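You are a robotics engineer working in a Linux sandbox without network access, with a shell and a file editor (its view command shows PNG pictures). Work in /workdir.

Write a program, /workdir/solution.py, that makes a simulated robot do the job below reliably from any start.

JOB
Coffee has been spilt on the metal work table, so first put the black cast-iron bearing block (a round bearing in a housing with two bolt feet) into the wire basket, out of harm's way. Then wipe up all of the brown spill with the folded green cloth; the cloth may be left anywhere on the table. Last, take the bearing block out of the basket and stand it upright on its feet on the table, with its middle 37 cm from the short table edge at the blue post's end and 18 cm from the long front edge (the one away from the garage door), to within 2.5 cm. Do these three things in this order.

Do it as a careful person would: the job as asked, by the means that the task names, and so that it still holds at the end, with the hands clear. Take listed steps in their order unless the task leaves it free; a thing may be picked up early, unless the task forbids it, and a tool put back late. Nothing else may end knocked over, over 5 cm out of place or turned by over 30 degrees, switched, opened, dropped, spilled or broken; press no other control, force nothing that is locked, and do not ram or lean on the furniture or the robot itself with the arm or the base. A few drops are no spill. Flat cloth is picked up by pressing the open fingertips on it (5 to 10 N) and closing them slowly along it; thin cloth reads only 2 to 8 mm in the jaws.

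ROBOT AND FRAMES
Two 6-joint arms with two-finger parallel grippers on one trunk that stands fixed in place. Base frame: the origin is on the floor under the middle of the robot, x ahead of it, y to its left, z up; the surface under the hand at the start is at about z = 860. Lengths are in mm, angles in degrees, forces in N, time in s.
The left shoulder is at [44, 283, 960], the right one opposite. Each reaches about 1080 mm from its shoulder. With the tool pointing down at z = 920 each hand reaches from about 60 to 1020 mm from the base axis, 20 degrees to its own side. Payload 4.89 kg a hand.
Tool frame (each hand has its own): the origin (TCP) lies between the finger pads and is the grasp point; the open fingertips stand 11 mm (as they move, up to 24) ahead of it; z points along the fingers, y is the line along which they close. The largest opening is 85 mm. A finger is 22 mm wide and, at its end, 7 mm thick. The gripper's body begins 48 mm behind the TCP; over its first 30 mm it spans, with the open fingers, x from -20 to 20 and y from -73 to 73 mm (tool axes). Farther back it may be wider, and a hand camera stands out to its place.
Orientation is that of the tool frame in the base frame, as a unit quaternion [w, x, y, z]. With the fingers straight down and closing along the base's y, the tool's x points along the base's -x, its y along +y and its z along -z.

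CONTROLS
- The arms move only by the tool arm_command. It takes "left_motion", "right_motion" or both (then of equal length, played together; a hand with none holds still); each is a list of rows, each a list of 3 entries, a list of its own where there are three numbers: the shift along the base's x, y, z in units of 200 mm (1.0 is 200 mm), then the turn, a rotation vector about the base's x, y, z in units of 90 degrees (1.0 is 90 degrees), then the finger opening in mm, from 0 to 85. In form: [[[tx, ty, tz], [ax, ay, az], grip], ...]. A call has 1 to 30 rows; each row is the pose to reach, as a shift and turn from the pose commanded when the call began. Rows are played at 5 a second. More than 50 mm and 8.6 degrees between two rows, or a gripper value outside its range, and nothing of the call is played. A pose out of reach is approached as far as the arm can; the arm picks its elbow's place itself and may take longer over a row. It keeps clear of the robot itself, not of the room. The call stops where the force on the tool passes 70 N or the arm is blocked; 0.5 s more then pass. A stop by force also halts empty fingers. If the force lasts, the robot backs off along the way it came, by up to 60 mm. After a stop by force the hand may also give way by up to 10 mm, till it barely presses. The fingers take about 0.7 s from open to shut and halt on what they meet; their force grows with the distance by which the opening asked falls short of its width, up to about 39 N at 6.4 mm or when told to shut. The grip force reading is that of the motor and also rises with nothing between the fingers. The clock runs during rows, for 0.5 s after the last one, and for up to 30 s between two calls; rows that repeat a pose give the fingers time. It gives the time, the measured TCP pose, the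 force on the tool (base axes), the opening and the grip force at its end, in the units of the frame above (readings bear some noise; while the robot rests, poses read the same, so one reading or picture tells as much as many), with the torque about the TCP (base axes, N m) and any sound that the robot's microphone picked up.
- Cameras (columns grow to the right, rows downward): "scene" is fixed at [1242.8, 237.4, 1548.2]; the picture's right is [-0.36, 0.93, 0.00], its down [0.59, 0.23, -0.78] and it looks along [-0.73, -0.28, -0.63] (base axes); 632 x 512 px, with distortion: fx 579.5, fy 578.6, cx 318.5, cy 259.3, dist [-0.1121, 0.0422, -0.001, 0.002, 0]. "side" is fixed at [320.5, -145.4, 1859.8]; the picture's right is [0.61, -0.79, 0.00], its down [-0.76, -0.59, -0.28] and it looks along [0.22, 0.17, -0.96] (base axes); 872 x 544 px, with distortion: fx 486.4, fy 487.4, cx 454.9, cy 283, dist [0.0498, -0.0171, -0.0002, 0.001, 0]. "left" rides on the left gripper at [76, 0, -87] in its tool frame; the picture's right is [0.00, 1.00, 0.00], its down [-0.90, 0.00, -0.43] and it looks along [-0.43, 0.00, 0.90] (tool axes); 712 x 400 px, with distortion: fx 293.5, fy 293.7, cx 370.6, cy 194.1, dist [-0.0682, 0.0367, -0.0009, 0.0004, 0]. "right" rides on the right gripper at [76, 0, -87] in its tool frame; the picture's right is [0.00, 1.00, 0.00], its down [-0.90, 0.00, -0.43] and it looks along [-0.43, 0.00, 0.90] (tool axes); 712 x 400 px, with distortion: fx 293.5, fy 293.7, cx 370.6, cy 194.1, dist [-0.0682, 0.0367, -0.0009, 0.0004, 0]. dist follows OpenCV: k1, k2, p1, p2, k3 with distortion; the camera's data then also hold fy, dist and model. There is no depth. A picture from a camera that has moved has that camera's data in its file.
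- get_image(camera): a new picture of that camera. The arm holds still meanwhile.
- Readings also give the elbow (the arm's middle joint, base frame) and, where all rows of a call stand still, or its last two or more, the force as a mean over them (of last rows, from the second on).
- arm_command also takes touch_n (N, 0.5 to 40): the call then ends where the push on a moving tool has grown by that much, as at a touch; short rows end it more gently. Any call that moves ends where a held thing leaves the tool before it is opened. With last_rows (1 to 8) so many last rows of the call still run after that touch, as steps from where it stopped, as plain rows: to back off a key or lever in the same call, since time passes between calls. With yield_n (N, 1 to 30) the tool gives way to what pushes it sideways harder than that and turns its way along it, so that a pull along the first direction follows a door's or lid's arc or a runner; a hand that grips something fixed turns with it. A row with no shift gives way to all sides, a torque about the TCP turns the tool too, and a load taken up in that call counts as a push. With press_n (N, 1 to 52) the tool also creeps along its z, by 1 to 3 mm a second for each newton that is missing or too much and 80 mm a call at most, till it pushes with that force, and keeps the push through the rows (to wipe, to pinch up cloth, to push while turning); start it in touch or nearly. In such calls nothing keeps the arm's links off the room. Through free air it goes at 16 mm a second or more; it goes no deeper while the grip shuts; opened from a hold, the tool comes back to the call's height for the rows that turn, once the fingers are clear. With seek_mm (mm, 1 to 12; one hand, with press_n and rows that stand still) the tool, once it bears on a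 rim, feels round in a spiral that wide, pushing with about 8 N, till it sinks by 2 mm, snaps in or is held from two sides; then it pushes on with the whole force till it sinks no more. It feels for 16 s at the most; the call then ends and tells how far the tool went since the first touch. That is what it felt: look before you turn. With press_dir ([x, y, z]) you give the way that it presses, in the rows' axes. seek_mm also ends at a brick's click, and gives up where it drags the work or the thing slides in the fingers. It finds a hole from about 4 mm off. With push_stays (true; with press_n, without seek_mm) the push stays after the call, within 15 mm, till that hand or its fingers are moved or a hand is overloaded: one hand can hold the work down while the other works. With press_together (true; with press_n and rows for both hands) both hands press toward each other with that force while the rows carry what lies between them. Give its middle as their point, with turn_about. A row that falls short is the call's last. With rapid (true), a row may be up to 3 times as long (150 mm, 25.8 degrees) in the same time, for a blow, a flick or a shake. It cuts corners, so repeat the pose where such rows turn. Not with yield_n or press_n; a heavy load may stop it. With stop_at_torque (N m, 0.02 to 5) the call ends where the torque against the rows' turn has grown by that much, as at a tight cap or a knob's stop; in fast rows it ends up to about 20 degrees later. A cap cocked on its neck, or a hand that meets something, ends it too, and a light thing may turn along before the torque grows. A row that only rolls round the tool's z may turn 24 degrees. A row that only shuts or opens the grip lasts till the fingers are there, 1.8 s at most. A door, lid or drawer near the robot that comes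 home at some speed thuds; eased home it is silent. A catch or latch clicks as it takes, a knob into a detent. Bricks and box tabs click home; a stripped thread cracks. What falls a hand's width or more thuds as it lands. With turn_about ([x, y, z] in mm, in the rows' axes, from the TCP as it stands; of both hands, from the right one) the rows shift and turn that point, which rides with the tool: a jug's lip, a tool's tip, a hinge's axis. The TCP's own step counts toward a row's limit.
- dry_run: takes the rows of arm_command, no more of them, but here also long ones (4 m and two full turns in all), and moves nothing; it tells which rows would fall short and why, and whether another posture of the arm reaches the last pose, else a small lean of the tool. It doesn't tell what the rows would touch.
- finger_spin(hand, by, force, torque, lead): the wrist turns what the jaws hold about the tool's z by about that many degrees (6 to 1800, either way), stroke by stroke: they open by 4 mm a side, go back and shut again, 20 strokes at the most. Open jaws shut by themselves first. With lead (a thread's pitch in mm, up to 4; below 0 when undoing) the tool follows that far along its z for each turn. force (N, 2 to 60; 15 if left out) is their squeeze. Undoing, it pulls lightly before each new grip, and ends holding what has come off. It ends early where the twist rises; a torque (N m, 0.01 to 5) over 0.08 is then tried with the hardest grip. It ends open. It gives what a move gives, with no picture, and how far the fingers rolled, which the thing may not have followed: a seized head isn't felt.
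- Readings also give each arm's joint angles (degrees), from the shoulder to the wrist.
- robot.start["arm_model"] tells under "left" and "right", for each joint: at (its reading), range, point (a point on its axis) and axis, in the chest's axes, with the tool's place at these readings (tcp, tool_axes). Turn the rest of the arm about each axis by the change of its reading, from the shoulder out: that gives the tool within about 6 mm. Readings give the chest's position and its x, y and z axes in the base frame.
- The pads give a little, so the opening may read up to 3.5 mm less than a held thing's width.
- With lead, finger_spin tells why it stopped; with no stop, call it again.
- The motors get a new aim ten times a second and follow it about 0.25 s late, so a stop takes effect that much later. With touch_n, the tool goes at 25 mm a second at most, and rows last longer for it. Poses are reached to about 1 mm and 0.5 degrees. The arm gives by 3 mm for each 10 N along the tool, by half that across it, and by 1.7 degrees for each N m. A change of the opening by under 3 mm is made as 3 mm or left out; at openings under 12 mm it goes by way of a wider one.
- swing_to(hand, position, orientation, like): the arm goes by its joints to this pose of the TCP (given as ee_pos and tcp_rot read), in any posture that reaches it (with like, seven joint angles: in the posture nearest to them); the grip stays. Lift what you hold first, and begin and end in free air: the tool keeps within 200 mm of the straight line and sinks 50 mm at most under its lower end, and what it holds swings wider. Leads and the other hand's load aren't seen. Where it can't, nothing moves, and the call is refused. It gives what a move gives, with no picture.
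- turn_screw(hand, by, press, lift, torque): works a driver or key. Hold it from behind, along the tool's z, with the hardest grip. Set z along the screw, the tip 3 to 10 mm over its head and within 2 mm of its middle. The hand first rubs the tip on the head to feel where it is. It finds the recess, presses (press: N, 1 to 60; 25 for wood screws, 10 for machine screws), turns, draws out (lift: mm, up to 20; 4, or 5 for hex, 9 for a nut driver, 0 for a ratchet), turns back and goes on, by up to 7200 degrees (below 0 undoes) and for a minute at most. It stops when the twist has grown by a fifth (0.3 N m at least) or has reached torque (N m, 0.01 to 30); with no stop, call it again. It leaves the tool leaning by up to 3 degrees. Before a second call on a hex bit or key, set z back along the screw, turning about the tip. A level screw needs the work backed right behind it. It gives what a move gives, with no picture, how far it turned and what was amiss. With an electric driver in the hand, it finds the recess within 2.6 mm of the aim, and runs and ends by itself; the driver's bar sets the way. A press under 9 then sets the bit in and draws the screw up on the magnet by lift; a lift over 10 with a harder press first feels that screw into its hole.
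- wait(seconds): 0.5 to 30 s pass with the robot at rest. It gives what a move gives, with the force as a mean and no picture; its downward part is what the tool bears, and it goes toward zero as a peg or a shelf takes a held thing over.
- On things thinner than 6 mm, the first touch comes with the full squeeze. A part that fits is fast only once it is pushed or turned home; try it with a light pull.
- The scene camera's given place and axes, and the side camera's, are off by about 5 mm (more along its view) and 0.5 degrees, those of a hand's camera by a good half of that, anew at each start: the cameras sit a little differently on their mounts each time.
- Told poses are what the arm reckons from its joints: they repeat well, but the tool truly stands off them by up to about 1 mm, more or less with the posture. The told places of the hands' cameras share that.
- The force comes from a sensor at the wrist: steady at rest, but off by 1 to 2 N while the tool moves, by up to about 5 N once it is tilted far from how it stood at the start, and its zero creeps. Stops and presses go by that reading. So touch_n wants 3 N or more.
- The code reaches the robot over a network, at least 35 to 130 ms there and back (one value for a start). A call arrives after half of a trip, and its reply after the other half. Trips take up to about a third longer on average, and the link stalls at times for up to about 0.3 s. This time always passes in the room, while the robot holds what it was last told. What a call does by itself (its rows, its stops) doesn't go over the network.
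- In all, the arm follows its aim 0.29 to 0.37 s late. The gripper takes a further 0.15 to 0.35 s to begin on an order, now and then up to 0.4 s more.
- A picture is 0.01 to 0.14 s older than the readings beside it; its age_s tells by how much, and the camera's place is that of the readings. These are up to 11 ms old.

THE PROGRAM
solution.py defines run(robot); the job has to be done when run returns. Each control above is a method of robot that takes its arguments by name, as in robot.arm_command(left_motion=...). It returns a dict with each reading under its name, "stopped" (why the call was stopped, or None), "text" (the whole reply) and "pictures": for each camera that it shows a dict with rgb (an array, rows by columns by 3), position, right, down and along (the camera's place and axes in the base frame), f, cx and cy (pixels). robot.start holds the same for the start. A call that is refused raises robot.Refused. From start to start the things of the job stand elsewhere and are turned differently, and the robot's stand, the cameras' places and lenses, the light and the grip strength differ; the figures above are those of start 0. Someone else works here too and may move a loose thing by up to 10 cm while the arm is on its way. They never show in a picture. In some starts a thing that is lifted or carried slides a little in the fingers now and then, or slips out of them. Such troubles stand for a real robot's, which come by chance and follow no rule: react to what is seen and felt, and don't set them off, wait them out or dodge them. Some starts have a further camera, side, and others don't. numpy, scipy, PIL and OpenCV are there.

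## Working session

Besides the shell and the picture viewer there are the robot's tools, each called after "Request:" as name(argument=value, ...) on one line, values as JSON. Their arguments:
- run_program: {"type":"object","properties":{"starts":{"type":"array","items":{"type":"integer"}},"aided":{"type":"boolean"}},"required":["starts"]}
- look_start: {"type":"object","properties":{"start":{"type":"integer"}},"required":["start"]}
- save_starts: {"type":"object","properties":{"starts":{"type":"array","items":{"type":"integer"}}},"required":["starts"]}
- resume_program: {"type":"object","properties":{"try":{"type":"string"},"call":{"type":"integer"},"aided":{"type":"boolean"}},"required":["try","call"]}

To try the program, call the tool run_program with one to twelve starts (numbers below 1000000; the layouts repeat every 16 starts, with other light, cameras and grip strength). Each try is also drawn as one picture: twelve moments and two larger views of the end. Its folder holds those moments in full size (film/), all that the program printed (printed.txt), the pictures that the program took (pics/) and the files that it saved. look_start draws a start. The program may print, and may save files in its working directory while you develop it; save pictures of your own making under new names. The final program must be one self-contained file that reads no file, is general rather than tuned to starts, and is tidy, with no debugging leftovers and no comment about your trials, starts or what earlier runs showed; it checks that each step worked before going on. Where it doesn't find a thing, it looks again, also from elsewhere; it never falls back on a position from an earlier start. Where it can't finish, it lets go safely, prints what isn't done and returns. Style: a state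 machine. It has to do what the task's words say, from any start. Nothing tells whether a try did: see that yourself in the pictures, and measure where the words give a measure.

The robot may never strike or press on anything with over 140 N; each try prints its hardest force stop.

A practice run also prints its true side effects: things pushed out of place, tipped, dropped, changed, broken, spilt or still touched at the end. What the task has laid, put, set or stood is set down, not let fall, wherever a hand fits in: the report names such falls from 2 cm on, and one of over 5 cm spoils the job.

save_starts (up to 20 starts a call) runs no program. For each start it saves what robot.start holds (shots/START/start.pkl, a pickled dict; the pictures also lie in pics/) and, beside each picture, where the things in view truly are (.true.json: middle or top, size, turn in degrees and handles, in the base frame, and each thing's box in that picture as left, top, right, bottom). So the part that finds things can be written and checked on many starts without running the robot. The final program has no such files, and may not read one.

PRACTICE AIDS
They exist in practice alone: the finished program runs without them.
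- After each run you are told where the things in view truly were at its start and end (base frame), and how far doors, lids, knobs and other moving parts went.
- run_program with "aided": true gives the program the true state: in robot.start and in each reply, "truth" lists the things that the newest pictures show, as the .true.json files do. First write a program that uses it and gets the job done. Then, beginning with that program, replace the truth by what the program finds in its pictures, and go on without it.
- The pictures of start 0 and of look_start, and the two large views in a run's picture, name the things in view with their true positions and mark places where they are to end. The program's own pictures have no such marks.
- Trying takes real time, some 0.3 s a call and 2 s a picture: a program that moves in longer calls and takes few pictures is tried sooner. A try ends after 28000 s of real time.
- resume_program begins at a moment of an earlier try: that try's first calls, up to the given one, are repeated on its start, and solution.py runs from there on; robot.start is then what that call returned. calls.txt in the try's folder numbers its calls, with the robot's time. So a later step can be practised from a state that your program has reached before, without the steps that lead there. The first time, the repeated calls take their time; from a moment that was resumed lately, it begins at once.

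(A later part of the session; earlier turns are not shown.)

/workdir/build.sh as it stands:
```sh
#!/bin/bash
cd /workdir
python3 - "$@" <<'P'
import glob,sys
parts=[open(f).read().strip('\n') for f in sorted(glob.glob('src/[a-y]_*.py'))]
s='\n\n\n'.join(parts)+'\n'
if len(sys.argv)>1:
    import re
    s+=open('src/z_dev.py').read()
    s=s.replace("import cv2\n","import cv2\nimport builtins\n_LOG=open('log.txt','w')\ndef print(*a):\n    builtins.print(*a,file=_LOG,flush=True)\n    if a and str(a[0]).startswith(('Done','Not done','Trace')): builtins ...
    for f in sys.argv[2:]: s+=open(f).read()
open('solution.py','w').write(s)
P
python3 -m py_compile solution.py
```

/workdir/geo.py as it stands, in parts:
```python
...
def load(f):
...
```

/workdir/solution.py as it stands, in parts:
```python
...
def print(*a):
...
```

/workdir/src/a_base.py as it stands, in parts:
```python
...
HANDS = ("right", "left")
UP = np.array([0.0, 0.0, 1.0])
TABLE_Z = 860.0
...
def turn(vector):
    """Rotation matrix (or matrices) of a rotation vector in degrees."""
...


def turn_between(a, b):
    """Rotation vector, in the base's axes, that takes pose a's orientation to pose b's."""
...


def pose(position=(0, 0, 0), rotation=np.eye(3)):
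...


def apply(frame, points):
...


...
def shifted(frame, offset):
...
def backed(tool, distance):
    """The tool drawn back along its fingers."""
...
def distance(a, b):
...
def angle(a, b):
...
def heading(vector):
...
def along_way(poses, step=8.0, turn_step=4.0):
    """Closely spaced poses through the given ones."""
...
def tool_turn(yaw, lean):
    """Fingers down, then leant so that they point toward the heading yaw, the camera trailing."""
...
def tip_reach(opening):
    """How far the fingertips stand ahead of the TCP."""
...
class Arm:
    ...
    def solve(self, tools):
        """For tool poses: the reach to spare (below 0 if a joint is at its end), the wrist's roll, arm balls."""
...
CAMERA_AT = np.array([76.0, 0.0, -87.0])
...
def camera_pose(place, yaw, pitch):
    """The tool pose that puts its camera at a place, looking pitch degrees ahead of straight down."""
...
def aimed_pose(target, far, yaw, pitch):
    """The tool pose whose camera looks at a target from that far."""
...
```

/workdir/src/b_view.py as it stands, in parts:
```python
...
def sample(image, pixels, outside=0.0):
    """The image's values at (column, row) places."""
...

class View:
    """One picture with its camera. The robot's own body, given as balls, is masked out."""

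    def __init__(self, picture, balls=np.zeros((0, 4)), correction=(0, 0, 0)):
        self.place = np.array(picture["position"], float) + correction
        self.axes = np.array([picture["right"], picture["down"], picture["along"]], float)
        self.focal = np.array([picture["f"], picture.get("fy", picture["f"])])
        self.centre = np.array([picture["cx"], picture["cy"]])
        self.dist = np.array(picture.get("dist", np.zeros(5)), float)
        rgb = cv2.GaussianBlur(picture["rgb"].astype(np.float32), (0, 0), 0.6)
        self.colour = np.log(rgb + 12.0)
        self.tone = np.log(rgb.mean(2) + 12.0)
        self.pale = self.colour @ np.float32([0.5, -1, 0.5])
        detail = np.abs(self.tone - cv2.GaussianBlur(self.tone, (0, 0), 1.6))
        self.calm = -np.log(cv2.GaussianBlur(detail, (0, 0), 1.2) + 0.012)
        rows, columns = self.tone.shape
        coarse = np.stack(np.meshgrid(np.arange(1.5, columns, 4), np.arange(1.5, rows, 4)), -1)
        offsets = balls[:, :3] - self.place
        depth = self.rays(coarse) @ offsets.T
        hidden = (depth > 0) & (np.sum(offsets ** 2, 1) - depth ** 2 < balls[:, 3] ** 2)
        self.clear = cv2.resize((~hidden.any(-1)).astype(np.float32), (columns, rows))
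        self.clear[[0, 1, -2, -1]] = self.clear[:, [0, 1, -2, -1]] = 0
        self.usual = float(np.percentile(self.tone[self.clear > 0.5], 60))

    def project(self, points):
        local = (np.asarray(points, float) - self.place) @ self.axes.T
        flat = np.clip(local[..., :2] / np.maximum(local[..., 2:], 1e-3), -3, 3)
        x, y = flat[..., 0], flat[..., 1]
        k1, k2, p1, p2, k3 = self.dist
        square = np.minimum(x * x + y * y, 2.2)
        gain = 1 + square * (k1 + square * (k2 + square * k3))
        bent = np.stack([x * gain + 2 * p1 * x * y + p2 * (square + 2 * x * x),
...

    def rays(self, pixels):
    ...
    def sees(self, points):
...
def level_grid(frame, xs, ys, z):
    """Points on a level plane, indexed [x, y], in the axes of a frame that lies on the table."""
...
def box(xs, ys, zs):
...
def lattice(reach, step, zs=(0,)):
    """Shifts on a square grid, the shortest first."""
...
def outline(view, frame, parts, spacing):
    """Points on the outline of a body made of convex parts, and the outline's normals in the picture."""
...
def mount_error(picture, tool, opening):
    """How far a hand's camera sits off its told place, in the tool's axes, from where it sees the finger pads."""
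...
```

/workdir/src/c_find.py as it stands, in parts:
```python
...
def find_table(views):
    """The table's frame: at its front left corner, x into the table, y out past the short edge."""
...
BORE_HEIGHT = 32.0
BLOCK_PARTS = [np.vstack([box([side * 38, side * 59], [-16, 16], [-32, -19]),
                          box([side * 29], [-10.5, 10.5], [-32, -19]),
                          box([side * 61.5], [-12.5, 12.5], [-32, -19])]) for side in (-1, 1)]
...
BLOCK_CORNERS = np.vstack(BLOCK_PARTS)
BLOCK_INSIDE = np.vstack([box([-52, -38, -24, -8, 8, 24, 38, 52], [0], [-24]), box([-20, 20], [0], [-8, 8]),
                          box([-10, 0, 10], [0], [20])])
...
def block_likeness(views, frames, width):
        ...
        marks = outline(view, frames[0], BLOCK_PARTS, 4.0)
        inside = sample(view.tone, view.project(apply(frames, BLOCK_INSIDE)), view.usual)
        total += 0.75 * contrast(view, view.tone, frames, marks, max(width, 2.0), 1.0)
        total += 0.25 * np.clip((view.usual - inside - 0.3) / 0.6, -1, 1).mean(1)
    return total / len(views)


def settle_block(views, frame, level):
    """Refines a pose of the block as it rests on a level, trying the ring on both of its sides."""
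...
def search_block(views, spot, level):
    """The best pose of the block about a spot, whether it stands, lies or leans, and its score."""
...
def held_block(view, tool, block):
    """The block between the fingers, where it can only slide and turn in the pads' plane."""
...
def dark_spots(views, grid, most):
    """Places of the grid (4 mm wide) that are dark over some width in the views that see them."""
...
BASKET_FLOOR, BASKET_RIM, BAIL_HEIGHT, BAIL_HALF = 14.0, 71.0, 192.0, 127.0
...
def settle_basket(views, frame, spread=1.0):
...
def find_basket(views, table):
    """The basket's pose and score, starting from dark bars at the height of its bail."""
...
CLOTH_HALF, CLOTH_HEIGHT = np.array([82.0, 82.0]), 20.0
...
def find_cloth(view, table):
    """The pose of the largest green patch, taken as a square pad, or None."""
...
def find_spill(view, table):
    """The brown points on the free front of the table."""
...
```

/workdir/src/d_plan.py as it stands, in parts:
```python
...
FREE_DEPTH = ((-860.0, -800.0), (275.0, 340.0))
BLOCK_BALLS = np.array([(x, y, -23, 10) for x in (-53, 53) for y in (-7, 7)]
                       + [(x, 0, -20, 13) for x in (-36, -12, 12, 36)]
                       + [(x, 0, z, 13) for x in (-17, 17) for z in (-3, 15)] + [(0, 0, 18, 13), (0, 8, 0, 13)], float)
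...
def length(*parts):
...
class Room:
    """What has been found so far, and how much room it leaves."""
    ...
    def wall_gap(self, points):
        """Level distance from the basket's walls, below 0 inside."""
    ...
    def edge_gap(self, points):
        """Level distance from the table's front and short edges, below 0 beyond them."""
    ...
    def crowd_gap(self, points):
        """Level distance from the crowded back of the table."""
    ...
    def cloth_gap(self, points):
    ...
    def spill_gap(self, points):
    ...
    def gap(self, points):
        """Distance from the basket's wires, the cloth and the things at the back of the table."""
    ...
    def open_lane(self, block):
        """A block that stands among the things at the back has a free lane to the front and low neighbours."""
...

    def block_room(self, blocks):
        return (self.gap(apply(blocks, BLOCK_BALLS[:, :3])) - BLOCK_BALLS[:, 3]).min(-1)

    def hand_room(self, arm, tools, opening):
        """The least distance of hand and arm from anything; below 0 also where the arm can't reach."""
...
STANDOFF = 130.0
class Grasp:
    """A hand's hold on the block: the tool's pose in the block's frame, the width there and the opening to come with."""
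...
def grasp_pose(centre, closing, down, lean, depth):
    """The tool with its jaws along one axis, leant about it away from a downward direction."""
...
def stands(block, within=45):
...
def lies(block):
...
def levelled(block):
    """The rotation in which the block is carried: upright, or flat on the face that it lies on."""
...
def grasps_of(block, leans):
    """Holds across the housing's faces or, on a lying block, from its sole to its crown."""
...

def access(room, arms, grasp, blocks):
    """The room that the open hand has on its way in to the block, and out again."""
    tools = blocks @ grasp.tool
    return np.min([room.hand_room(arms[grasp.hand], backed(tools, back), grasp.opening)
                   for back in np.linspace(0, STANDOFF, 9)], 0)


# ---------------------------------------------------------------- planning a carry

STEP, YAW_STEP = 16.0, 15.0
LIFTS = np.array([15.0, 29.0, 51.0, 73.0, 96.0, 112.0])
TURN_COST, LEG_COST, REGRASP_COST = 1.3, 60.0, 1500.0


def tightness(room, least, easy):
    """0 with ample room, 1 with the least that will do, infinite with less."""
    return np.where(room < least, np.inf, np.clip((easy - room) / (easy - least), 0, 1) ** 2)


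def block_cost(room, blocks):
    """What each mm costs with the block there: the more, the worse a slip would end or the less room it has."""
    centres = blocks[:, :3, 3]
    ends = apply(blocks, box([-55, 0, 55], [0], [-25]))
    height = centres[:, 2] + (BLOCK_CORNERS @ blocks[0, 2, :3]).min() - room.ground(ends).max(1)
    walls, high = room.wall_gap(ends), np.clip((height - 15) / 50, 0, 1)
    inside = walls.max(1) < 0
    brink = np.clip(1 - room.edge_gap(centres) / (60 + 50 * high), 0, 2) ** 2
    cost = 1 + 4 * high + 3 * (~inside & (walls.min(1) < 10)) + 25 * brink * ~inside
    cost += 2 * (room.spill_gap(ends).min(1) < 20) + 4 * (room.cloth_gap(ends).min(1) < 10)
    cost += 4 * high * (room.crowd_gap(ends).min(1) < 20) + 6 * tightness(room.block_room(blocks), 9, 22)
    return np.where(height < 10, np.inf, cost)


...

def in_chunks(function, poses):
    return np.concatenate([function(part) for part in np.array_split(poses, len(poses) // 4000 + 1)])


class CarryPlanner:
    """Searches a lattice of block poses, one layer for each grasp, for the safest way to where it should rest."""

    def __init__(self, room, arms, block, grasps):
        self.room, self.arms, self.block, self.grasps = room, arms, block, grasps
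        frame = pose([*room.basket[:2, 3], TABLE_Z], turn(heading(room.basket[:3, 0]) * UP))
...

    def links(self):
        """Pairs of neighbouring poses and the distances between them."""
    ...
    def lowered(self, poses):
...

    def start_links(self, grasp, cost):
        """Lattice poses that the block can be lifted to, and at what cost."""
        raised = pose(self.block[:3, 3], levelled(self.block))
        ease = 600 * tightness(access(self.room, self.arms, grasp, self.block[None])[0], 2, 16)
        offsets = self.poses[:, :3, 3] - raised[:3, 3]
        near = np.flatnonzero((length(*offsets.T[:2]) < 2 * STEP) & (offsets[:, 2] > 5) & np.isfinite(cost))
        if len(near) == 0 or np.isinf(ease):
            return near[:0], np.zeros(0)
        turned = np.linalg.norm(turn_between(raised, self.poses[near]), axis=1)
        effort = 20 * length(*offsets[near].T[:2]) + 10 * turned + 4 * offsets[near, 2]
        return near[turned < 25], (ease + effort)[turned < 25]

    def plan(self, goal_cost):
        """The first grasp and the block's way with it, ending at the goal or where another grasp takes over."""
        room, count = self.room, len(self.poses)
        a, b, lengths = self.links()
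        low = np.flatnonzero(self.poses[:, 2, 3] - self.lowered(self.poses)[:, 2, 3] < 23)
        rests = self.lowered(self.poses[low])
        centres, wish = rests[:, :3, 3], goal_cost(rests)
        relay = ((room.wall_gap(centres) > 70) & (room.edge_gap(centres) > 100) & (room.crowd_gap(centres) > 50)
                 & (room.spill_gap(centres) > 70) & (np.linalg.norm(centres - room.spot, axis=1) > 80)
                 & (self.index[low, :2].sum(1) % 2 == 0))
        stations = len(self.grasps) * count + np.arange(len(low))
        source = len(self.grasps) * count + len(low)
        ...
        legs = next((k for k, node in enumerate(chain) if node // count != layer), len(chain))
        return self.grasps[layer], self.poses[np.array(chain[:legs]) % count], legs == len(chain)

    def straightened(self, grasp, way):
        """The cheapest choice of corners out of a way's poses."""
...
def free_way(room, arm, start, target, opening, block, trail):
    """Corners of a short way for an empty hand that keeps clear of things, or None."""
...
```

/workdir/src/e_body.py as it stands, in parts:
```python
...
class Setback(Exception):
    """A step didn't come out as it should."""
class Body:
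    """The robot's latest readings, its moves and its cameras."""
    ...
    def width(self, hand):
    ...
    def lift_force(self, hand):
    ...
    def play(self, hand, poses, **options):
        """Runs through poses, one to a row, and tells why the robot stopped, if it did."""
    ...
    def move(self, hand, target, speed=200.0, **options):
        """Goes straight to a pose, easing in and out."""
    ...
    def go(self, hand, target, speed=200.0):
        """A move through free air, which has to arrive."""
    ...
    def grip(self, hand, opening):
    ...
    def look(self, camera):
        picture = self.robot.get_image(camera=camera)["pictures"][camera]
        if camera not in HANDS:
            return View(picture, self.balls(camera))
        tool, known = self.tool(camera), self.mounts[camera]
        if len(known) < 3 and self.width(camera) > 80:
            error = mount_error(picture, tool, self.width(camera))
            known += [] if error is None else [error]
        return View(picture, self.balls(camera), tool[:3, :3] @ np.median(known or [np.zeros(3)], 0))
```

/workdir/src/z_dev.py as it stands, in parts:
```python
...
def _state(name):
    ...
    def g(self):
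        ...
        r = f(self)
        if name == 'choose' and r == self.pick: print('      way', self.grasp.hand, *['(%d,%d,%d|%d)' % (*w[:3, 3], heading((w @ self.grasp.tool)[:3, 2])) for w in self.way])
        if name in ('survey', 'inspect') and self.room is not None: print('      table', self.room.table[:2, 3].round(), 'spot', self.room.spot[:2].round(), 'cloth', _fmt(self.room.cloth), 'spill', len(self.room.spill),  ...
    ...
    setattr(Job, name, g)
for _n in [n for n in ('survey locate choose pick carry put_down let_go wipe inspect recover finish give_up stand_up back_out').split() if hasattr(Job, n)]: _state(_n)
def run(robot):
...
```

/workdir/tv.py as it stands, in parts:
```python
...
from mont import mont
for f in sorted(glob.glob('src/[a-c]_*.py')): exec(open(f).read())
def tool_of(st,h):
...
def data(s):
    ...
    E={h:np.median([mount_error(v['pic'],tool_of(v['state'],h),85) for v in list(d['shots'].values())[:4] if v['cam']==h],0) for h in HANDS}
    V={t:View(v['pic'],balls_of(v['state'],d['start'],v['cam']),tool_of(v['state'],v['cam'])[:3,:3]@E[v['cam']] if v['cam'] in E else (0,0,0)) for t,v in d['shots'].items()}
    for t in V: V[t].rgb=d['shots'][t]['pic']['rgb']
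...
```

```bash
cd /workdir && python3 - <<'E'
# ---- view: masks as a method
s=open('src/b_view.py').read()
i=s.index('class View'); j=s.index('    def project(')
s=s[:i]+'''class View:
    """One picture with its camera, and a mask of the pixels that nothing known hides."""

    def __init__(self, picture, correction=(0, 0, 0)):
        self.place = np.array(picture["position"], float) + correction
        self.axes = np.array([picture["right"], picture["down"], picture["along"]], float)
        self.focal = np.array([picture["f"], picture.get("fy", picture["f"])])
        self.centre = np.array([picture["cx"], picture["cy"]])
        self.dist = np.array(picture.get("dist", np.zeros(5)), float)
        rgb = cv2.GaussianBlur(picture["rgb"].astype(np.float32), (0, 0), 0.6)
        self.colour = np.log(rgb + 12.0)
        self.tone = np.log(rgb.mean(2) + 12.0)
        self.usual = float(np.percentile(self.tone, 68))
        # Low where the picture is green, and low where it is full of fine lines.
        self.pale = self.colour @ np.float32([0.5, -1, 0.5])
        detail = np.abs(self.tone - cv2.GaussianBlur(self.tone, (0, 0), 1.6))
        self.calm = -np.log(cv2.GaussianBlur(detail, (0, 0), 1.2) + 0.012)
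        self.clear = np.pad(np.ones_like(self.tone[2:-2, 2:-2]), 2)

    def behind(self, balls):
        """The same view with all that these balls (x, y, z, radius) hide masked out."""
        rows, columns = self.tone.shape
        coarse = np.stack(np.meshgrid(np.arange(1.5, columns, 4), np.arange(1.5, rows, 4)), -1)
        offsets = balls[:, :3] - self.place
        depth = self.rays(coarse) @ offsets.T
        hidden = (depth > 0) & (np.sum(offsets ** 2, 1) - depth ** 2 < balls[:, 3] ** 2)
        view = copy.copy(self)
        view.clear = self.clear * cv2.resize((~hidden.any(-1)).astype(np.float32), (columns, rows))
        return view

'''+s[j:]
open('src/b_view.py','w').write(s)
s=open('src/a_base.py').read()
s=s.replace('import cv2\n','import copy\n\nimport cv2\n',1)
open('src/a_base.py','w').write(s)
s=open('src/e_body.py').read()
s=s.replace('''        if camera not in HANDS:
            return View(picture, self.balls(camera))
        tool, known = self.tool(camera), self.mounts[camera]
        if len(known) < 3 and self.width(camera) > 80:
            error = mount_error(picture, tool, self.width(camera))
            known += [] if error is None else [error]
        return View(picture, self.balls(camera), tool[:3, :3] @ np.median(known or [np.zeros(3)], 0))
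''','''        tool, known = self.tool(camera), self.mounts[camera]
        if len(known) < 3 and self.width(camera) > 80:
            error = mount_error(picture, tool, self.width(camera))
            known += [] if error is None else [error]
        return View(picture, tool[:3, :3] @ np.median(known or [np.zeros(3)], 0)).behind(self.balls(camera))
''')
open('src/e_body.py','w').write(s)
s=open('tv.py').read()
s=s.replace("View(v['pic'],balls_of(v['state'],d['start'],v['cam']),tool_of(v['state'],v['cam'])[:3,:3]@E[v['cam']] if v['cam'] in E else (0,0,0))","View(v['pic'],tool_of(v['state'],v['cam'])[:3,:3]@E[v['cam']] if v['cam'] in E else (0,0,0)).behind(balls_of(v['state'],d['start'],v['cam']))")
s=s.replace("src/[a-c]_*.py","src/[a-f]_*.py")
s+='''
def L(run,n):
    d=pickle.load(open(glob.glob(f'runs/{run}*')[0]+'/L%03d.pkl'%n,'rb')); p=d['pic']; p['rgb']=cv2.imdecode(p['rgb'],1)
    v=View(p).behind(d['balls']); v.rgb=p['rgb']; v.d=d; v.pic=p
    if d['room']: v.room=Room.__new__(Room); v.room.__dict__.update(d['room'])
    return v
def draw(v,frames=(),parts=None,gam=0.7,k=1):
    im=cv2.resize((255*(v.rgb[...,::-1]/255.)**gam).astype(np.uint8),None,fx=k,fy=k,interpolation=cv2.INTER_CUBIC)
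    for F,c in zip(frames,((0,0,255),(0,255,0),(255,0,0))):
        if F is None: continue
        for q in v.project(apply(F,outline(v,F,parts or BLOCK_PARTS,3)[0])): cv2.circle(im,(int((q[0]+.5)*k),int((q[1]+.5)*k)),1,c,-1)
    return im
'''
open('tv.py','w').write(s)

s=open('src/c_find.py').read()
s=s.replace('''        inside = sample(view.tone, view.project(apply(frames, BLOCK_INSIDE)), view.usual)
''','''        pixels = view.project(apply(frames, BLOCK_INSIDE))
        dark, seen = np.clip((view.usual - sample(view.tone, pixels) - 0.3) / 0.6, -1, 1), sample(view.clear, pixels)
''')
s=s.replace("0.25 * np.clip((view.usual - inside - 0.3) / 0.6, -1, 1).mean(1)","0.25 * np.sum(dark * seen, 1) / np.maximum(seen.sum(1), len(BLOCK_INSIDE) / 2)")
open('src/c_find.py','w').write(s)

s=open('src/d_plan.py').read()
s=s.replace('''    def block_room(self, blocks):''','''    def bail_balls(self):
        """The bail's black grip, as balls that hide things."""
        centres = apply(self.basket, box(np.linspace(-48, 48, 13), [0], [BAIL_HEIGHT]))
        return np.column_stack([centres, np.full(len(centres), 13.0)])

    def in_basket(self, blocks):
        return self.wall_gap(apply(blocks, BLOCK_BALLS[:, :3])).max(-1) < 0

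    def harbours(self, blocks):
        """Whether the block may be put down there for a while."""
        centres, ends = blocks[:, :3, 3], apply(blocks, BLOCK_ENDS)
        free = np.minimum.reduce([self.crowd_gap(ends), self.spill_gap(ends), self.cloth_gap(ends), self.wall_gap(ends)])
        return (free.min(1) > 25) & (self.edge_gap(centres) > 80) & (np.linalg.norm(centres - self.spot, axis=1) > 70)

    def block_room(self, blocks):''')
s=s.replace("BLOCK_BALLS = np","BLOCK_ENDS = box([-55, 0, 55], [0], [-25])\nBLOCK_BALLS = np",1)
s=s.replace("ends = apply(blocks, box([-55, 0, 55], [0], [-25]))","ends = apply(blocks, BLOCK_ENDS)")
i=s.index("def access("); j=s.index("# ---------------------------------------------------------------- planning a carry")
s=s[:i]+'''def access(room, arms, grasp, blocks):
    """The room that the open hand has on its way in to the block, and out again."""
    tools = blocks @ grasp.tool
    return np.min([room.hand_room(arms[grasp.hand], backed(tools, back), grasp.opening)
                   for back in np.linspace(0, STANDOFF, 9)], 0)


def righting_grasp(hand, block):
    """A hold on both sides of a lying block's round housing, half way between its upper face and its crown."""
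    up = np.sign(block[2, 1])
    return Grasp(hand, grasp_pose([0, 10 * up, 14], [up, 0, 0], np.array([0, -up, -1.0]), 0, 0), 58, 80)


def righting_way(blocks):
    """The poses of lying blocks as they roll over the lower edge of their soles onto their feet."""
    up = np.sign(blocks[0, 2, 1])
    roll = np.degrees(np.arctan2(blocks[0, 2, 1], blocks[0, 2, 2]))
    edge = np.array([0, -16 * up, -BORE_HEIGHT])
    return [blocks @ pose(edge, turn([-share * roll, 0, 0])) @ pose(-edge) for share in np.linspace(0, 1, 7)]


def righting_room(room, arms, hand, blocks):
    """The room that a hand has for standing lying blocks up where they lie."""
    grasp, way = righting_grasp(hand, blocks[0]), righting_way(blocks)
    free = [access(room, arms, grasp, way[0]), access(room, arms, grasp, way[-1]),
            room.block_room(way[-1]), room.edge_gap(way[-1][:, :3, 3]) - 45, room.wall_gap(blocks[:, :3, 3])]
    return np.min(free + [room.hand_room(arms[hand], step @ grasp.tool, grasp.width) for step in way[1:-1]], 0)


'''+s[j:]
s=s.replace('''    def __init__(self, room, arms, block, grasps):
        self.room, self.arms, self.block, self.grasps = room, arms, block, grasps''','''    def __init__(self, room, arms, block, grasps, held=False):
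        self.room, self.arms, self.block, self.grasps, self.held = room, arms, block, grasps, held''')
i=s.index("    def start_links"); j=s.index("        stations = len(")
s=s[:i]+'''    def start_links(self, grasp, cost):
        """Lattice poses that the block can be brought to first, and at what cost."""
        start = pose(self.block[:3, 3], levelled(self.block))
        ease = 0 if self.held else 600 * tightness(access(self.room, self.arms, grasp, self.block[None])[0], 2, 16)
        offsets = self.poses[:, :3, 3] - start[:3, 3]
        aside, rise = length(*offsets.T[:2]), offsets[:, 2]
        near = np.flatnonzero((aside < 2.5 * STEP) & (rise > (-12 if self.held else 5)) & np.isfinite(cost))
        turned = np.linalg.norm(turn_between(start, self.poses[near]), axis=1) if len(near) else near
        effort = ease + 20 * aside[near] + 10 * turned + 8 * np.abs(rise[near])
        return near[turned < 32], effort[turned < 32]

    def plan(self, goal_cost):
        """The first grasp, the block's way with it and whether that ends at the goal, or None if there is no way.

        goal_cost tells for resting poses what it costs to end there. Other grasps may take over on the way.
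        """
        room, count = self.room, len(self.poses)
        a, b, lengths = self.links()
        low = np.flatnonzero(self.poses[:, 2, 3] - self.lowered(self.poses)[:, 2, 3] < 23)
        rests = self.lowered(self.poses[low])
        wish = goal_cost(rests)
        relay = room.harbours(rests) & (self.index[low, :2].sum(1) % 2 == 0) & (len(self.grasps) > 1)
'''+s[j:]
s=s.replace('''def in_chunks(function, poses):
    return np.concatenate([function(part) for part in np.array_split(poses, len(poses) // 4000 + 1)])
''','''def in_chunks(function, poses):
    return np.concatenate([np.zeros(0)] + [function(poses[k:k + 4000]) for k in range(0, len(poses), 4000)])
''')
open('src/d_plan.py','w').write(s)
E
cat > src/f_job.py <<'E'
# ---------------------------------------------------------------- the job

PARKED = {"right": camera_pose([480, -640, 1340], 75, 48), "left": camera_pose([470, 480, 1320], -80, 60)}
SURVEYS = [("right", (530, -380, 1400), 14), ("right", (540, -170, 1380), 12),
           ("left", (600, 90, 1280), 14), ("left", (560, 260, 1330), 8)]
SURVEY_SHIFTS = np.array([(0, 0, 0), (-50, -60, 10), (30, 50, -30)])
TASKS = ["put the bearing block into the basket", "wipe up the spill", "stand the bearing block on its spot"]
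STOW, WIPE, STAND = range(3)
CARRY_SPEED = 110.0
SURE_BLOCK, LIKELY_BLOCK, SURE_BASKET = 0.55, 0.45, 0.55


def other(hand):
    return HANDS[1 - HANDS.index(hand)]


class Job:
    """The state machine. Each state is a method that checks its own result and returns the next state."""

    def __init__(self, robot):
        self.robot, self.body = robot, Body(robot)
        self.task = STOW
        self.room = None
        self.block = None       # the block's pose, where it is known
        self.hints = []         # places to look for it
        self.set_down = False   # whether it was last left by a gentle touch
        self.grasp = None       # the planned hold
        self.hold = None        # the tool's real pose in the block's frame, while it is held
        self.way = []           # the block's poses still to go through
        self.unloaded = 0.0     # the force reading before the block was lifted
        self.righting = False   # whether the grasp is to stand a lying block up
        self.surveys = 0

    def run(self):
        state, visits = self.survey, {}
        limits = {self.survey: 10, self.recover: 10, self.wipe: 8}
        while state is not None:
            visits[state] = visits.get(state, 0) + 1
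            if visits[state] > limits.get(state, 40):
                state = self.give_up
            try:
                state = state()
            except (Setback, self.robot.Refused) as setback:
                print(f"{state.__name__}: {setback}")
                state = None if state == self.give_up else self.recover

    # ------------------------------------------------------------ getting about

    def travel(self, hand, target):
        """Brings an empty hand to a pose, the other one being out of the way."""
        body = self.body
        for mover, aim in ((other(hand), PARKED[other(hand)]), (hand, target)):
            now = body.tool(mover)
            if distance(now, aim) < 5 and angle(now, aim) < 2:
                continue
            way = [aim] if self.room is None else free_way(
                self.room, body.arms[mover], now, aim, body.width(mover), self.block, body.trails[mover])
            if way is None:
                raise Setback(f"no free way for the {mover} hand")
            for corner in way:
                body.go(mover, corner)

    def look(self, hand):
        """A view for finding the block, with the bail's black grip masked out."""
        return self.body.look(hand).behind(self.room.bail_balls())

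    def look_at(self, spot, wish):
        """A close view of a spot from a free place with a clear sight; wish(yaw, pitch) adds to a view's cost."""
        options = [(hand, yaw, pitch, far) for hand in HANDS for yaw in range(-180, 180, 20)
                   for pitch in (10, 25, 40) for far in (260, 330, 400)]
        costs = []
        for hand, yaw, pitch, far in options:
            tool = aimed_pose(spot, far, yaw, pitch)
            sight = np.linspace(apply(tool, [CAMERA_AT])[0], spot, 30)
            free = self.room.hand_room(self.body.arms[hand], tool[None], 85)[0]
            hidden = 12 * max(0, 35 - self.room.gap(sight[sight[:, 2] > TABLE_Z + 110]).min())
            effort = 0.25 * distance(self.body.tool(hand), tool) + 0.5 * angle(self.body.tool(hand), tool)
            costs.append(far + hidden + effort + wish(yaw, pitch) if free > 30 else np.inf)
        if np.isinf(min(costs)):
            raise Setback("no place to look from")
        hand, yaw, pitch, far = options[int(np.argmin(costs))]
        self.travel(hand, aimed_pose(spot, far, yaw, pitch))
        return self.look(hand), yaw

    def basket_moved(self, view):
        """Whether a view shows the basket clearly elsewhere than it was; if so, its new place is noted."""
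        known = self.room.basket
        basket, score = settle_basket([view], known)
        if score < SURE_BASKET:
            basket, score = find_basket([view], self.room.table)
        turned = abs(np.sin(np.radians(heading(basket[:3, 0]) - heading(known[:3, 0]))))
        moved = score > SURE_BASKET and max(distance(basket, known), BAIL_HALF * turned) > 14
        self.room.basket = basket if moved else known
        return moved

    def ground(self, point):
        return float(self.room.ground(point))

    # ------------------------------------------------------------ finding things

    def survey(self):
        """Looks over the table from above, each time from somewhat other places."""
        if self.room is None:
            for hand in HANDS:
                tool = self.body.tool(hand)
                self.body.go(hand, shifted(tool, max(0, 1200 - tool[2, 3]) * UP))
        shift = SURVEY_SHIFTS[self.surveys % len(SURVEY_SHIFTS)]
        self.surveys += 1
        views = []
        for hand, place, pitch in SURVEYS:
            self.travel(hand, camera_pose(place + shift, 0, pitch))
            self.body.grip(hand, 85)
            views.append(self.body.look(hand))
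        table = find_table(views) if self.room is None else self.room.table
        if table is None:
            return self.survey
        basket, score = find_basket(views, table)
        cloths = [cloth for cloth in (find_cloth(view, table) for view in views[::-1]) if cloth is not None]
        if score < SURE_BASKET or not cloths:
            return self.survey
        self.room = Room(table, basket, cloths[0], find_spill(views[2], table))
        views = [view.behind(self.room.bail_balls()) for view in views]
        grid = level_grid(table, np.arange(0, 560, 4.0), np.arange(-1000, 0, 4.0), TABLE_Z + 25)
        fits = [search_block([view for view in views if view.sees(dark)] or views, dark, self.ground(dark))
                for dark in dark_spots(views, grid, 8)]
        self.hints = [fit[0][:3, 3] for fit in sorted(fits, key=lambda fit: -fit[1])[:3]]
        return self.wipe if self.task == WIPE else self.locate

    def locate(self):
        """Looks closely, from two sides, where the block is thought to be."""
        if not self.hints:
            return self.survey
        spot = self.hints.pop(0)
        first, first_yaw = self.look_at(spot, lambda yaw, pitch: 2 * abs(pitch - 25))
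        steps = np.arange(-160, 161, 4.0)
        darks = dark_spots([first], level_grid(pose(spot), steps, steps, TABLE_Z + 25), 4)
        block, score = max((search_block([first], dark, self.ground(dark)) for dark in darks),
                           key=lambda fit: fit[1], default=(None, 0))
        if score < LIKELY_BLOCK:
            return self.locate
        axis = heading(block[:3, 0])
        second, _ = self.look_at(block[:3, 3], lambda yaw, pitch: 4 * (40 - pitch) + 150 * abs(
            np.sin(np.radians(yaw - axis))) + 200 * max(0, np.cos(np.radians(yaw - first_yaw)) - 0.4))
        block, score = search_block([first, second], block[:3, 3], self.ground(block[:3, 3]))
        if score < SURE_BLOCK:
            return self.locate
        self.block = block
        return self.choose

    # ------------------------------------------------------------ moving the block

    def choose(self):
        """Judges where the block is, and plans its next move."""
        room, block, arms = self.room, self.block, self.body.arms
        self.hints = [block[:3, 3]]
        room.open_lane(block)
        stowed = self.task == STOW and room.in_basket(block)
        if stowed and self.set_down:
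            self.task = WIPE
            return self.wipe
        if self.task == STAND and stands(block, 8) and np.linalg.norm((block[:3, 3] - room.spot)[:2]) < 9:
            return self.finish
        rooms = {hand: righting_room(room, arms, hand, block[None])[0] for hand in HANDS} if lies(block) else {}
        self.righting = max(rooms.values(), default=0) > 4
        if self.righting:
            self.grasp = righting_grasp(max(rooms, key=rooms.get), block)
            return self.pick
        for leans in ((40,), (25, 10), (52, -15)):
            if self.plan_way(grasps_of(block, leans), self.goal_cost):
                return self.pick
        if stowed:
            self.task = WIPE
            return self.wipe
        raise Setback("found no way to move the block")

    def goal_cost(self, rests):
        """How good resting poses are for the present task; a lying block first goes where it can be stood up."""
        room, centres = self.room, rests[:, :3, 3]
        if self.task == STOW and (not lies(self.block) or room.in_basket(self.block)):
            off_middle = np.linalg.norm((centres - room.basket[:3, 3])[:, :2], axis=1)
            return np.where(room.in_basket(rests), 3 * off_middle, np.inf)
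        if not lies(self.block):
            miss = np.linalg.norm((centres - room.spot)[:, :2], axis=1)
            return np.where(miss < 0.75 * STEP, miss, np.inf)
        free, places = np.zeros(len(rests)), room.harbours(rests)
        for hand in HANDS:
            free[places] = np.maximum(free[places], in_chunks(
                lambda part: righting_room(room, self.body.arms, hand, part), rests[places]))
        return 300 * tightness(free, 8, 16)

    def plan_way(self, grasps, goal_cost):
        planner = CarryPlanner(self.room, self.body.arms, self.block, grasps, held=self.hold is not None)
        plan = planner.plan(goal_cost)
        if plan is None:
            return False
        self.grasp, way = plan
        if self.task == STAND and np.linalg.norm((way[-1, :3, 3] - self.room.spot)[:2]) < STEP:
            way[-1, :2, 3] = self.room.spot[:2]
        self.way = planner.straightened(self.grasp, way)
        return True

    def pick(self):
        """Comes up to the block, looking on the way whether it is still there, and grips it."""
        body, grasp, hand, planned = self.body, self.grasp, self.grasp.hand, self.block
        standoff = backed(planned @ grasp.tool, STANDOFF)
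        self.travel(hand, standoff)
        body.grip(hand, grasp.opening)
        if self.room.wall_gap(planned[:3, 3]) < 120 and self.basket_moved(body.look(other(hand))):
            return self.survey
        for back in (55, 0):
            block, score = settle_block([self.look(hand)], self.block, self.ground(self.block[:3, 3]))
            if score < LIKELY_BLOCK or distance(block, planned) > 12 or angle(block, planned) > 14:
                body.go(hand, standoff, 100)
                self.block = block if score > SURE_BLOCK else None
                return self.choose if score > SURE_BLOCK and back else self.locate
            self.block = block
            target = backed(block @ grasp.tool, back)
            body.move(hand, target, 80) if back else body.move(hand, target, 25, touch_n=6)
            if distance(body.tool(hand), target) > 6:
                body.go(hand, standoff, 100)
                return self.locate
        body.grip(hand, 0)
        self.hold, self.set_down = np.linalg.inv(self.block) @ body.tool(hand), False
        self.unloaded = body.lift_force(hand)
        if abs(body.width(hand) - grasp.width) > 5:
            return self.let_go
        return self.stand_up if self.righting else self.carry

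    def carry(self):
        """Takes the block along its way leg by leg, watching the basket and how the block sits in the fingers."""
        body, hand = self.body, self.grasp.hand
        while self.way:
            before = self.block
            stopped = body.move(hand, self.way.pop(0) @ self.grasp.tool, CARRY_SPEED)
            self.block = body.tool(hand) @ np.linalg.inv(self.hold)
            self.hints = [(before[:3, 3] + 2 * self.block[:3, 3]) / 3]
            if body.width(hand) < 15 or self.unloaded - body.lift_force(hand) < 3:
                return self.let_go
            block, score = held_block(self.look(hand), body.tool(hand), self.block)
            if score > LIKELY_BLOCK:
                self.block, self.hold = block, np.linalg.inv(block) @ body.tool(hand)
            slid = distance(self.hold, self.grasp.tool) > 5 or angle(self.hold, self.grasp.tool) > 7
            loose = abs(body.width(hand) - self.grasp.width) > 5
            entering = self.task == STOW and self.way and not self.room.in_basket(self.block)
            if stopped or slid or loose or (entering and self.basket_moved(body.look(other(hand)))):
                return self.replan
        return self.put_down

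    def replan(self):
        """Plans anew with the hold as it is now: to the goal if that is near, else to a place to grip again."""
        held = Grasp(self.grasp.hand, self.hold, self.body.width(self.grasp.hand), self.grasp.opening)

        def cost(rests):
            return np.minimum(self.goal_cost(rests), np.where(self.room.harbours(rests) | self.room.in_basket(rests), 400, np.inf))

        if not self.plan_way([held], cost):
            self.grasp = held
        return self.carry

    def put_down(self):
        """Lowers the block till the table or the basket's floor takes its weight."""
        body, hand = self.body, self.grasp.hand
        tool = body.tool(hand)
        height = apply(self.block, BLOCK_CORNERS)[:, 2].min() - self.ground(self.block[:3, 3])
        if height > 10:
            body.move(hand, shifted(tool, (7 - height) * UP), 60)
        self.set_down = bool(body.move(hand, shifted(tool, -(height + 12) * UP), 10, touch_n=4))
        self.set_down = self.set_down and body.width(hand) > 15
        self.block = body.tool(hand) @ np.linalg.inv(self.hold)
        self.hints = [self.block[:3, 3]]
        return self.let_go

    def stand_up(self):
        """Rolls a lying block onto its feet."""
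        body, hand = self.body, self.grasp.hand
        tools = [step[0] @ self.hold for step in righting_way(self.block[None])]
        self.set_down = not body.play(hand, along_way(tools, 8.0, 5.0)[1:])
        self.block = body.tool(hand) @ np.linalg.inv(self.hold)
        self.hints = [self.block[:3, 3]]
        return self.let_go

    def let_go(self):
        """Opens the fingers, draws back along them and sees how the block was left."""
        body, hand = self.body, self.grasp.hand
        self.hold = None
        body.grip(hand, self.grasp.opening)
        backs = np.array([backed(body.tool(hand), back) for back in np.linspace(10, STANDOFF, 13)])
        rooms = self.room.hand_room(body.arms[hand], backs, self.grasp.opening)
        free = np.cumprod(rooms > min(2, rooms[0] - 2)).sum()
        body.go(hand, backs[free - 1], 100)
        block, score = settle_block([self.look(hand)], self.block, self.ground(self.block[:3, 3]))
        self.set_down = self.set_down and distance(block, self.block) < 20
        self.block = block if self.set_down and score > SURE_BLOCK and not self.righting else None
        if not self.set_down and self.room.wall_gap(block[:3, 3]) < 100:
            return self.survey
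        return self.locate if self.block is None else self.choose

    # ------------------------------------------------------------ wiping

    def cloth_place(self, wish):
        """The place nearest to a wished one where the cloth lies on the table and touches nothing."""
        room = self.room
        places = wish + lattice(120, 6)
        pad = box(np.linspace(-1, 1, 7), np.linspace(-1, 1, 7), [0]) * [*CLOTH_HALF, 0] @ room.cloth[:3, :3].T
        points = places[:, None] + pad
        free = np.minimum.reduce([room.wall_gap(points) - 20, room.crowd_gap(points) - 15, room.edge_gap(points)])
        return places[np.argmax(np.minimum(free.min(1), 0))]

    def wipe(self):
        """Presses the fingertips on the cloth and slides it to the spill, round over it and away again."""
        body, room = self.body, self.room
        if len(room.spill) == 0:
            return self.inspect
        middle = (room.spill.max(0) + room.spill.min(0)) / 2
        over = pose(UP * (CLOTH_HEIGHT + tip_reach(85)), tool_turn(0, 0))
        ends = shifted(over, np.array([middle, room.cloth[:3, 3]]))
        hand = "left" if body.arms["left"].solve(ends)[0].min() > 20 else "right"
        self.travel(hand, shifted(over, room.cloth[:3, 3] + 150 * UP))
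        body.grip(hand, 85)
        for height in (60, 12):
            cloth = find_cloth(body.look(hand), room.table)
            if cloth is None:
                return self.survey
            room.cloth = cloth
            body.go(hand, shifted(over, cloth[:3, 3] + height * UP), 120)
        if body.move(hand, shifted(over, room.cloth[:3, 3] - 10 * UP), 15, touch_n=5):
            circle = [middle + 32 * turn(yaw * UP)[0] for yaw in range(-90, 631, 30)]
            aside = apply(room.table, [[170, -115, 0]])[0]
            corners = [shifted(over, self.cloth_place(place)) for place in [middle] + circle + [middle, aside]]
            strokes = along_way([body.tool(hand)] + corners, 18.0)[1:]
            for first in range(0, len(strokes), 28):
                rows = np.concatenate([[body.tool(hand)] * 2, strokes[first:first + 28]])
                rows[:, 2, 3] = rows[0, 2, 3]
                if body.play(hand, rows, press_n=11):
                    break
            room.cloth = pose([*body.tool(hand)[:2, 3], TABLE_Z], room.cloth[:3, :3])
        body.go(hand, shifted(body.tool(hand), 150 * UP))
        return self.inspect

    def inspect(self):
        """Looks for what is left of the spill, and at the cloth and the basket."""
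        room = self.room
        middle = room.spill.mean(0) if len(room.spill) else room.spot
        self.travel("left", camera_pose([middle[0] - 60, middle[1] + 30, 1260], 0, 8))
        view = self.body.look("left")
        cloth = find_cloth(view, room.table)
        if cloth is None:
            return self.survey
        room.cloth = cloth
        left = find_spill(view, room.table)
        room.spill = left[(room.cloth_gap(left) > 8) & (room.wall_gap(left) > 0)]
        if len(room.spill):
            return self.wipe
        self.task = STAND
        return self.survey if self.basket_moved(self.body.look("right")) else self.locate

    # ------------------------------------------------------------ ending

    def recover(self):
        """After a setback: puts down what is held and looks at everything anew."""
        return self.survey if self.hold is None else self.put_down

    def finish(self):
        self.task = len(TASKS)
        self.travel("left", PARKED["left"])
        print("Done.")

    def give_up(self):
        print("Not done: " + "; ".join(TASKS[self.task:]))
        if self.hold is not None:
            self.put_down()
            self.let_go()
        self.travel("left", PARKED["left"])


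def run(robot):
    Job(robot).run()
E
python3 - <<'E'
s=open('/workdir/src/d_plan.py').read()
s=s.replace("self.poses[np.array(chain[:legs]) % count], legs == len(chain)","self.poses[np.array(chain[:legs]) % count]")
s=s.replace("The first grasp, the block's way with it and whether that ends at the goal, or None if there is no way.","The first grasp and the block's way with it, or None if there is no way.")
open('/workdir/src/d_plan.py','w').write(s)
s=open('/workdir/src/z_dev.py').read()
s=s.replace("stand_up back_out","stand_up replan").replace("if name == 'choose' and r == self.pick:","if name == 'replan' or (name == 'choose' and r == self.pick and not self.righting):")
open('/workdir/src/z_dev.py','w').write(s)
E
cat > summ.py <<'E'
import sys,glob,re
for d in sorted(glob.glob(f'/workdir/runs/{sys.argv[1]}_*'),key=lambda d:int(d.split('start')[1])):
    t=open(d+'/log.txt').read()
    st=re.findall(r'^== (\w+) \(task (\d)',t,re.M); o=[];k=None
    for n,a in st:
        if a!=k: o.append('|'); k=a
        o.append({'survey':'S','locate':'L','choose':'c','pick':'p','carry':'>','put_down':'d','let_go':'g','wipe':'W','inspect':'i','finish':'F','replan':'R','stand_up':'U','recover':'!','give_up':'X'}[n])
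    sc=lambda n:[float(x) for x in re.findall(n+r' .* (-?\d\.\d\d)$',t,re.M)]
    m=lambda n:'%.2f'%min(sc(n)) if sc(n) else '-'
    ex=[l for l in t.split('\n') if re.match(r'(\w+: |Trace|\w+Error|HOOK)',l)]
    print(d.split('/')[-1],''.join(o),'min settle',m('settle_block'),'held',m('held_block'),'bask',m('settle_basket'),*ex[:6])
E
./build.sh dev
```

```text
(no output)
```

Request:
run_program(starts=[0,5,1,6], aided=true)

```text
start 0: the program ran to its end; ended at 603 s after 179 calls; force stops 0; side effects: folded cloth was laid on the spill, not wiped over it; picture: runs/011_start0/film.png
truly, at the start (base frame, mm): black pillow block bearing middle [873.0, 13.0, 893.0], turned -90.0 degrees; wire parts basket top [549.0, -279.0, 874.0], turned -167.0 degrees; folded cleaning cloth middle [631.0, 254.0, 870.0], turned 94.0 degrees; table front strip top [575.0, -420.0, 860.0], turned -90.0 degrees; wire parts basket middle [549.0, -279.0, 960.0], turned -167.0 degrees; split coupling cover middle [860.0, 276.0, 892.0], turned -90.0 degrees; dark v-belt sheave middle [855.0, 152.0, 872.0], turned -90.0 degrees
truly, at the end (base frame, mm): black pillow block bearing middle [733.0, -14.0, 893.0], turned -94.0 degrees; wire parts basket top [549.0, -279.0, 874.0], turned -167.0 degrees; folded cleaning cloth middle [631.0, 254.0, 870.0], turned 94.0 degrees; table front strip top [575.0, -420.0, 860.0], turned -90.0 degrees
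truly, parts that move: bearing inner ring turns from 0 (shut) to 360 (open) degrees: 0 at the start, 0 to 10 on the way, 0.3 at the end; long puller jaw turns from -4 (shut) to 45 (open) degrees: -0 at the start, -0 to -0 on the way, -0 at the end; short puller jaw turns from -4 (shut) to 45 (open) degrees: -0 at the start, -0 to -0 on the way, -0 at the end; puller forcing screw turns from 0 (shut) to 6912 (open) degrees: 1440 at the start, 1440 to 1440 on the way, 1440 at the end; puller screw point slides from 0 (shut) to 24 (open) mm: 5 at the start, 5 to 5 on the way, 5 at the end
Not done: put the bearing block into the basket; wipe up the spill; stand the bearing block on its spot

start 5: the program ran to its end; ended at 595 s after 196 calls; force stops 0; side effects: folded cloth was laid on the spill, not wiped over it; picture: runs/011_start5/film.png
truly, at the start (base frame, mm): black pillow block bearing middle [804.0, 53.0, 893.0], turned -90.0 degrees; wire parts basket top [520.0, -210.0, 874.0], turned 0.0 degrees; folded cleaning cloth middle [463.0, 286.0, 870.0], turned -179.0 degrees; table front strip top [525.0, -370.0, 860.0], turned -90.0 degrees; wire parts basket middle [520.0, -210.0, 960.0], turned 0.0 degrees; dark v-belt sheave middle [804.0, 202.0, 872.0], turned -90.0 degrees; split coupling cover middle [810.0, 326.0, 892.0], turned -90.0 degrees; bearing inner ring middle [802.0, 53.0, 892.0], turned to 0.0 degrees (shut 0.0, open 360.0); polished stepped shaft middle [872.0, 177.0, 873.0], turned -90.0 degrees
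truly, at the end (base frame, mm): black pillow block bearing middle [688.0, 36.0, 893.0], turned -90.0 degrees; wire parts basket top [520.0, -210.0, 874.0], turned 0.0 degrees; folded cleaning cloth middle [463.0, 286.0, 870.0], turned -179.0 degrees; table front strip top [525.0, -370.0, 860.0], turned -90.0 degrees
truly, parts that move: bearing inner ring turns from 0 (shut) to 360 (open) degrees: 0 at the start, -13.3 to 6.8 on the way, -12.9 at the end; long puller jaw turns from -4 (shut) to 45 (open) degrees: -0 at the start, -0 to -0 on the way, -0 at the end; short puller jaw turns from -4 (shut) to 45 (open) degrees: -0 at the start, -0 to -0 on the way, -0 at the end; puller forcing screw turns from 0 (shut) to 6912 (open) degrees: 1440 at the start, 1440 to 1440 on the way, 1440 at the end; puller screw point slides from 0 (shut) to 24 (open) mm: 5 at the start, 5 to 5 on the way, 5 at the end
Not done: put the bearing block into the basket; wipe up the spill; stand the bearing block on its spot

start 1: the program ran to its end; ended at 623 s after 286 calls; force stops 0; side effects: none; picture: runs/011_start1/film.png
truly, at the start (base frame, mm): black pillow block bearing middle [855.0, 14.0, 893.0], turned -90.0 degrees; wire parts basket top [570.0, -260.0, 874.0], turned 0.0 degrees; folded cleaning cloth middle [592.0, 235.0, 870.0], turned 128.0 degrees; table front strip top [575.0, -420.0, 860.0], turned -90.0 degrees; wire parts basket middle [570.0, -260.0, 960.0], turned 0.0 degrees; split coupling cover middle [860.0, 276.0, 892.0], turned -90.0 degrees; dark v-belt sheave middle [855.0, 152.0, 872.0], turned -90.0 degrees; polished stepped shaft middle [922.0, 126.0, 873.0], turned -90.0 degrees; bearing inner ring middle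 [853.0, 14.0, 892.0], turned to 0.0 degrees (shut 0.0, open 360.0)
truly, at the end (base frame, mm): black pillow block bearing middle [620.0, -6.0, 893.0], turned -75.0 degrees; wire parts basket top [570.0, -260.0, 874.0], turned 0.0 degrees; folded cleaning cloth middle [587.0, 211.0, 870.0], turned 130.0 degrees; table front strip top [575.0, -420.0, 860.0], turned -90.0 degrees
truly, parts that move: bearing inner ring turns from 0 (shut) to 360 (open) degrees: 0 at the start, -81.9 to 0.7 on the way, -81.9 at the end; long puller jaw turns from -4 (shut) to 45 (open) degrees: -0 at the start, -0 to -0 on the way, -0 at the end; short puller jaw turns from -4 (shut) to 45 (open) degrees: -0 at the start, -0 to -0 on the way, -0 at the end; puller forcing screw turns from 0 (shut) to 6912 (open) degrees: 1440 at the start, 1440 to 1440 on the way, 1440 at the end; puller screw point slides from 0 (shut) to 24 (open) mm: 5 at the start, 5 to 5 on the way, 5 at the end
Done.

start 6: the program ran to its end; ended at 526 s after 163 calls; force stops 0; side effects: folded cloth was laid on the spill, not wiped over it; picture: runs/011_start6/film.png
truly, at the start (base frame, mm): black pillow block bearing middle [923.0, 13.0, 893.0], turned -90.0 degrees; wire parts basket top [590.0, -239.0, 868.0], turned 94.0 degrees; folded cleaning cloth middle [715.0, 227.0, 870.0], turned -16.0 degrees; table front strip top [625.0, -420.0, 860.0], turned -90.0 degrees; wire parts basket middle [586.0, -239.0, 954.0], turned 94.0 degrees
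truly, at the end (base frame, mm): black pillow block bearing middle [777.0, -65.0, 893.0], turned -92.0 degrees; wire parts basket top [590.0, -239.0, 868.0], turned 94.0 degrees; folded cleaning cloth middle [715.0, 227.0, 870.0], turned -16.0 degrees; table front strip top [625.0, -420.0, 860.0], turned -90.0 degrees
truly, parts that move: bearing inner ring turns from 0 (shut) to 360 (open) degrees: 0 at the start, -70.4 to 0.3 on the way, -70.4 at the end; long puller jaw turns from -4 (shut) to 45 (open) degrees: -0 at the start, -0 to -0 on the way, -0 at the end; short puller jaw turns from -4 (shut) to 45 (open) degrees: -0 at the start, -0 to -0 on the way, -0 at the end; puller forcing screw turns from 0 (shut) to 6912 (open) degrees: 1440 at the start, 1440 to 1440 on the way, 1440 at the end; puller screw point slides from 0 (shut) to 24 (open) mm: 5 at the start, 5 to 5 on the way, 5 at the end
Not done: put the bearing block into the basket; wipe up the spill; stand the bearing block on its spot
```

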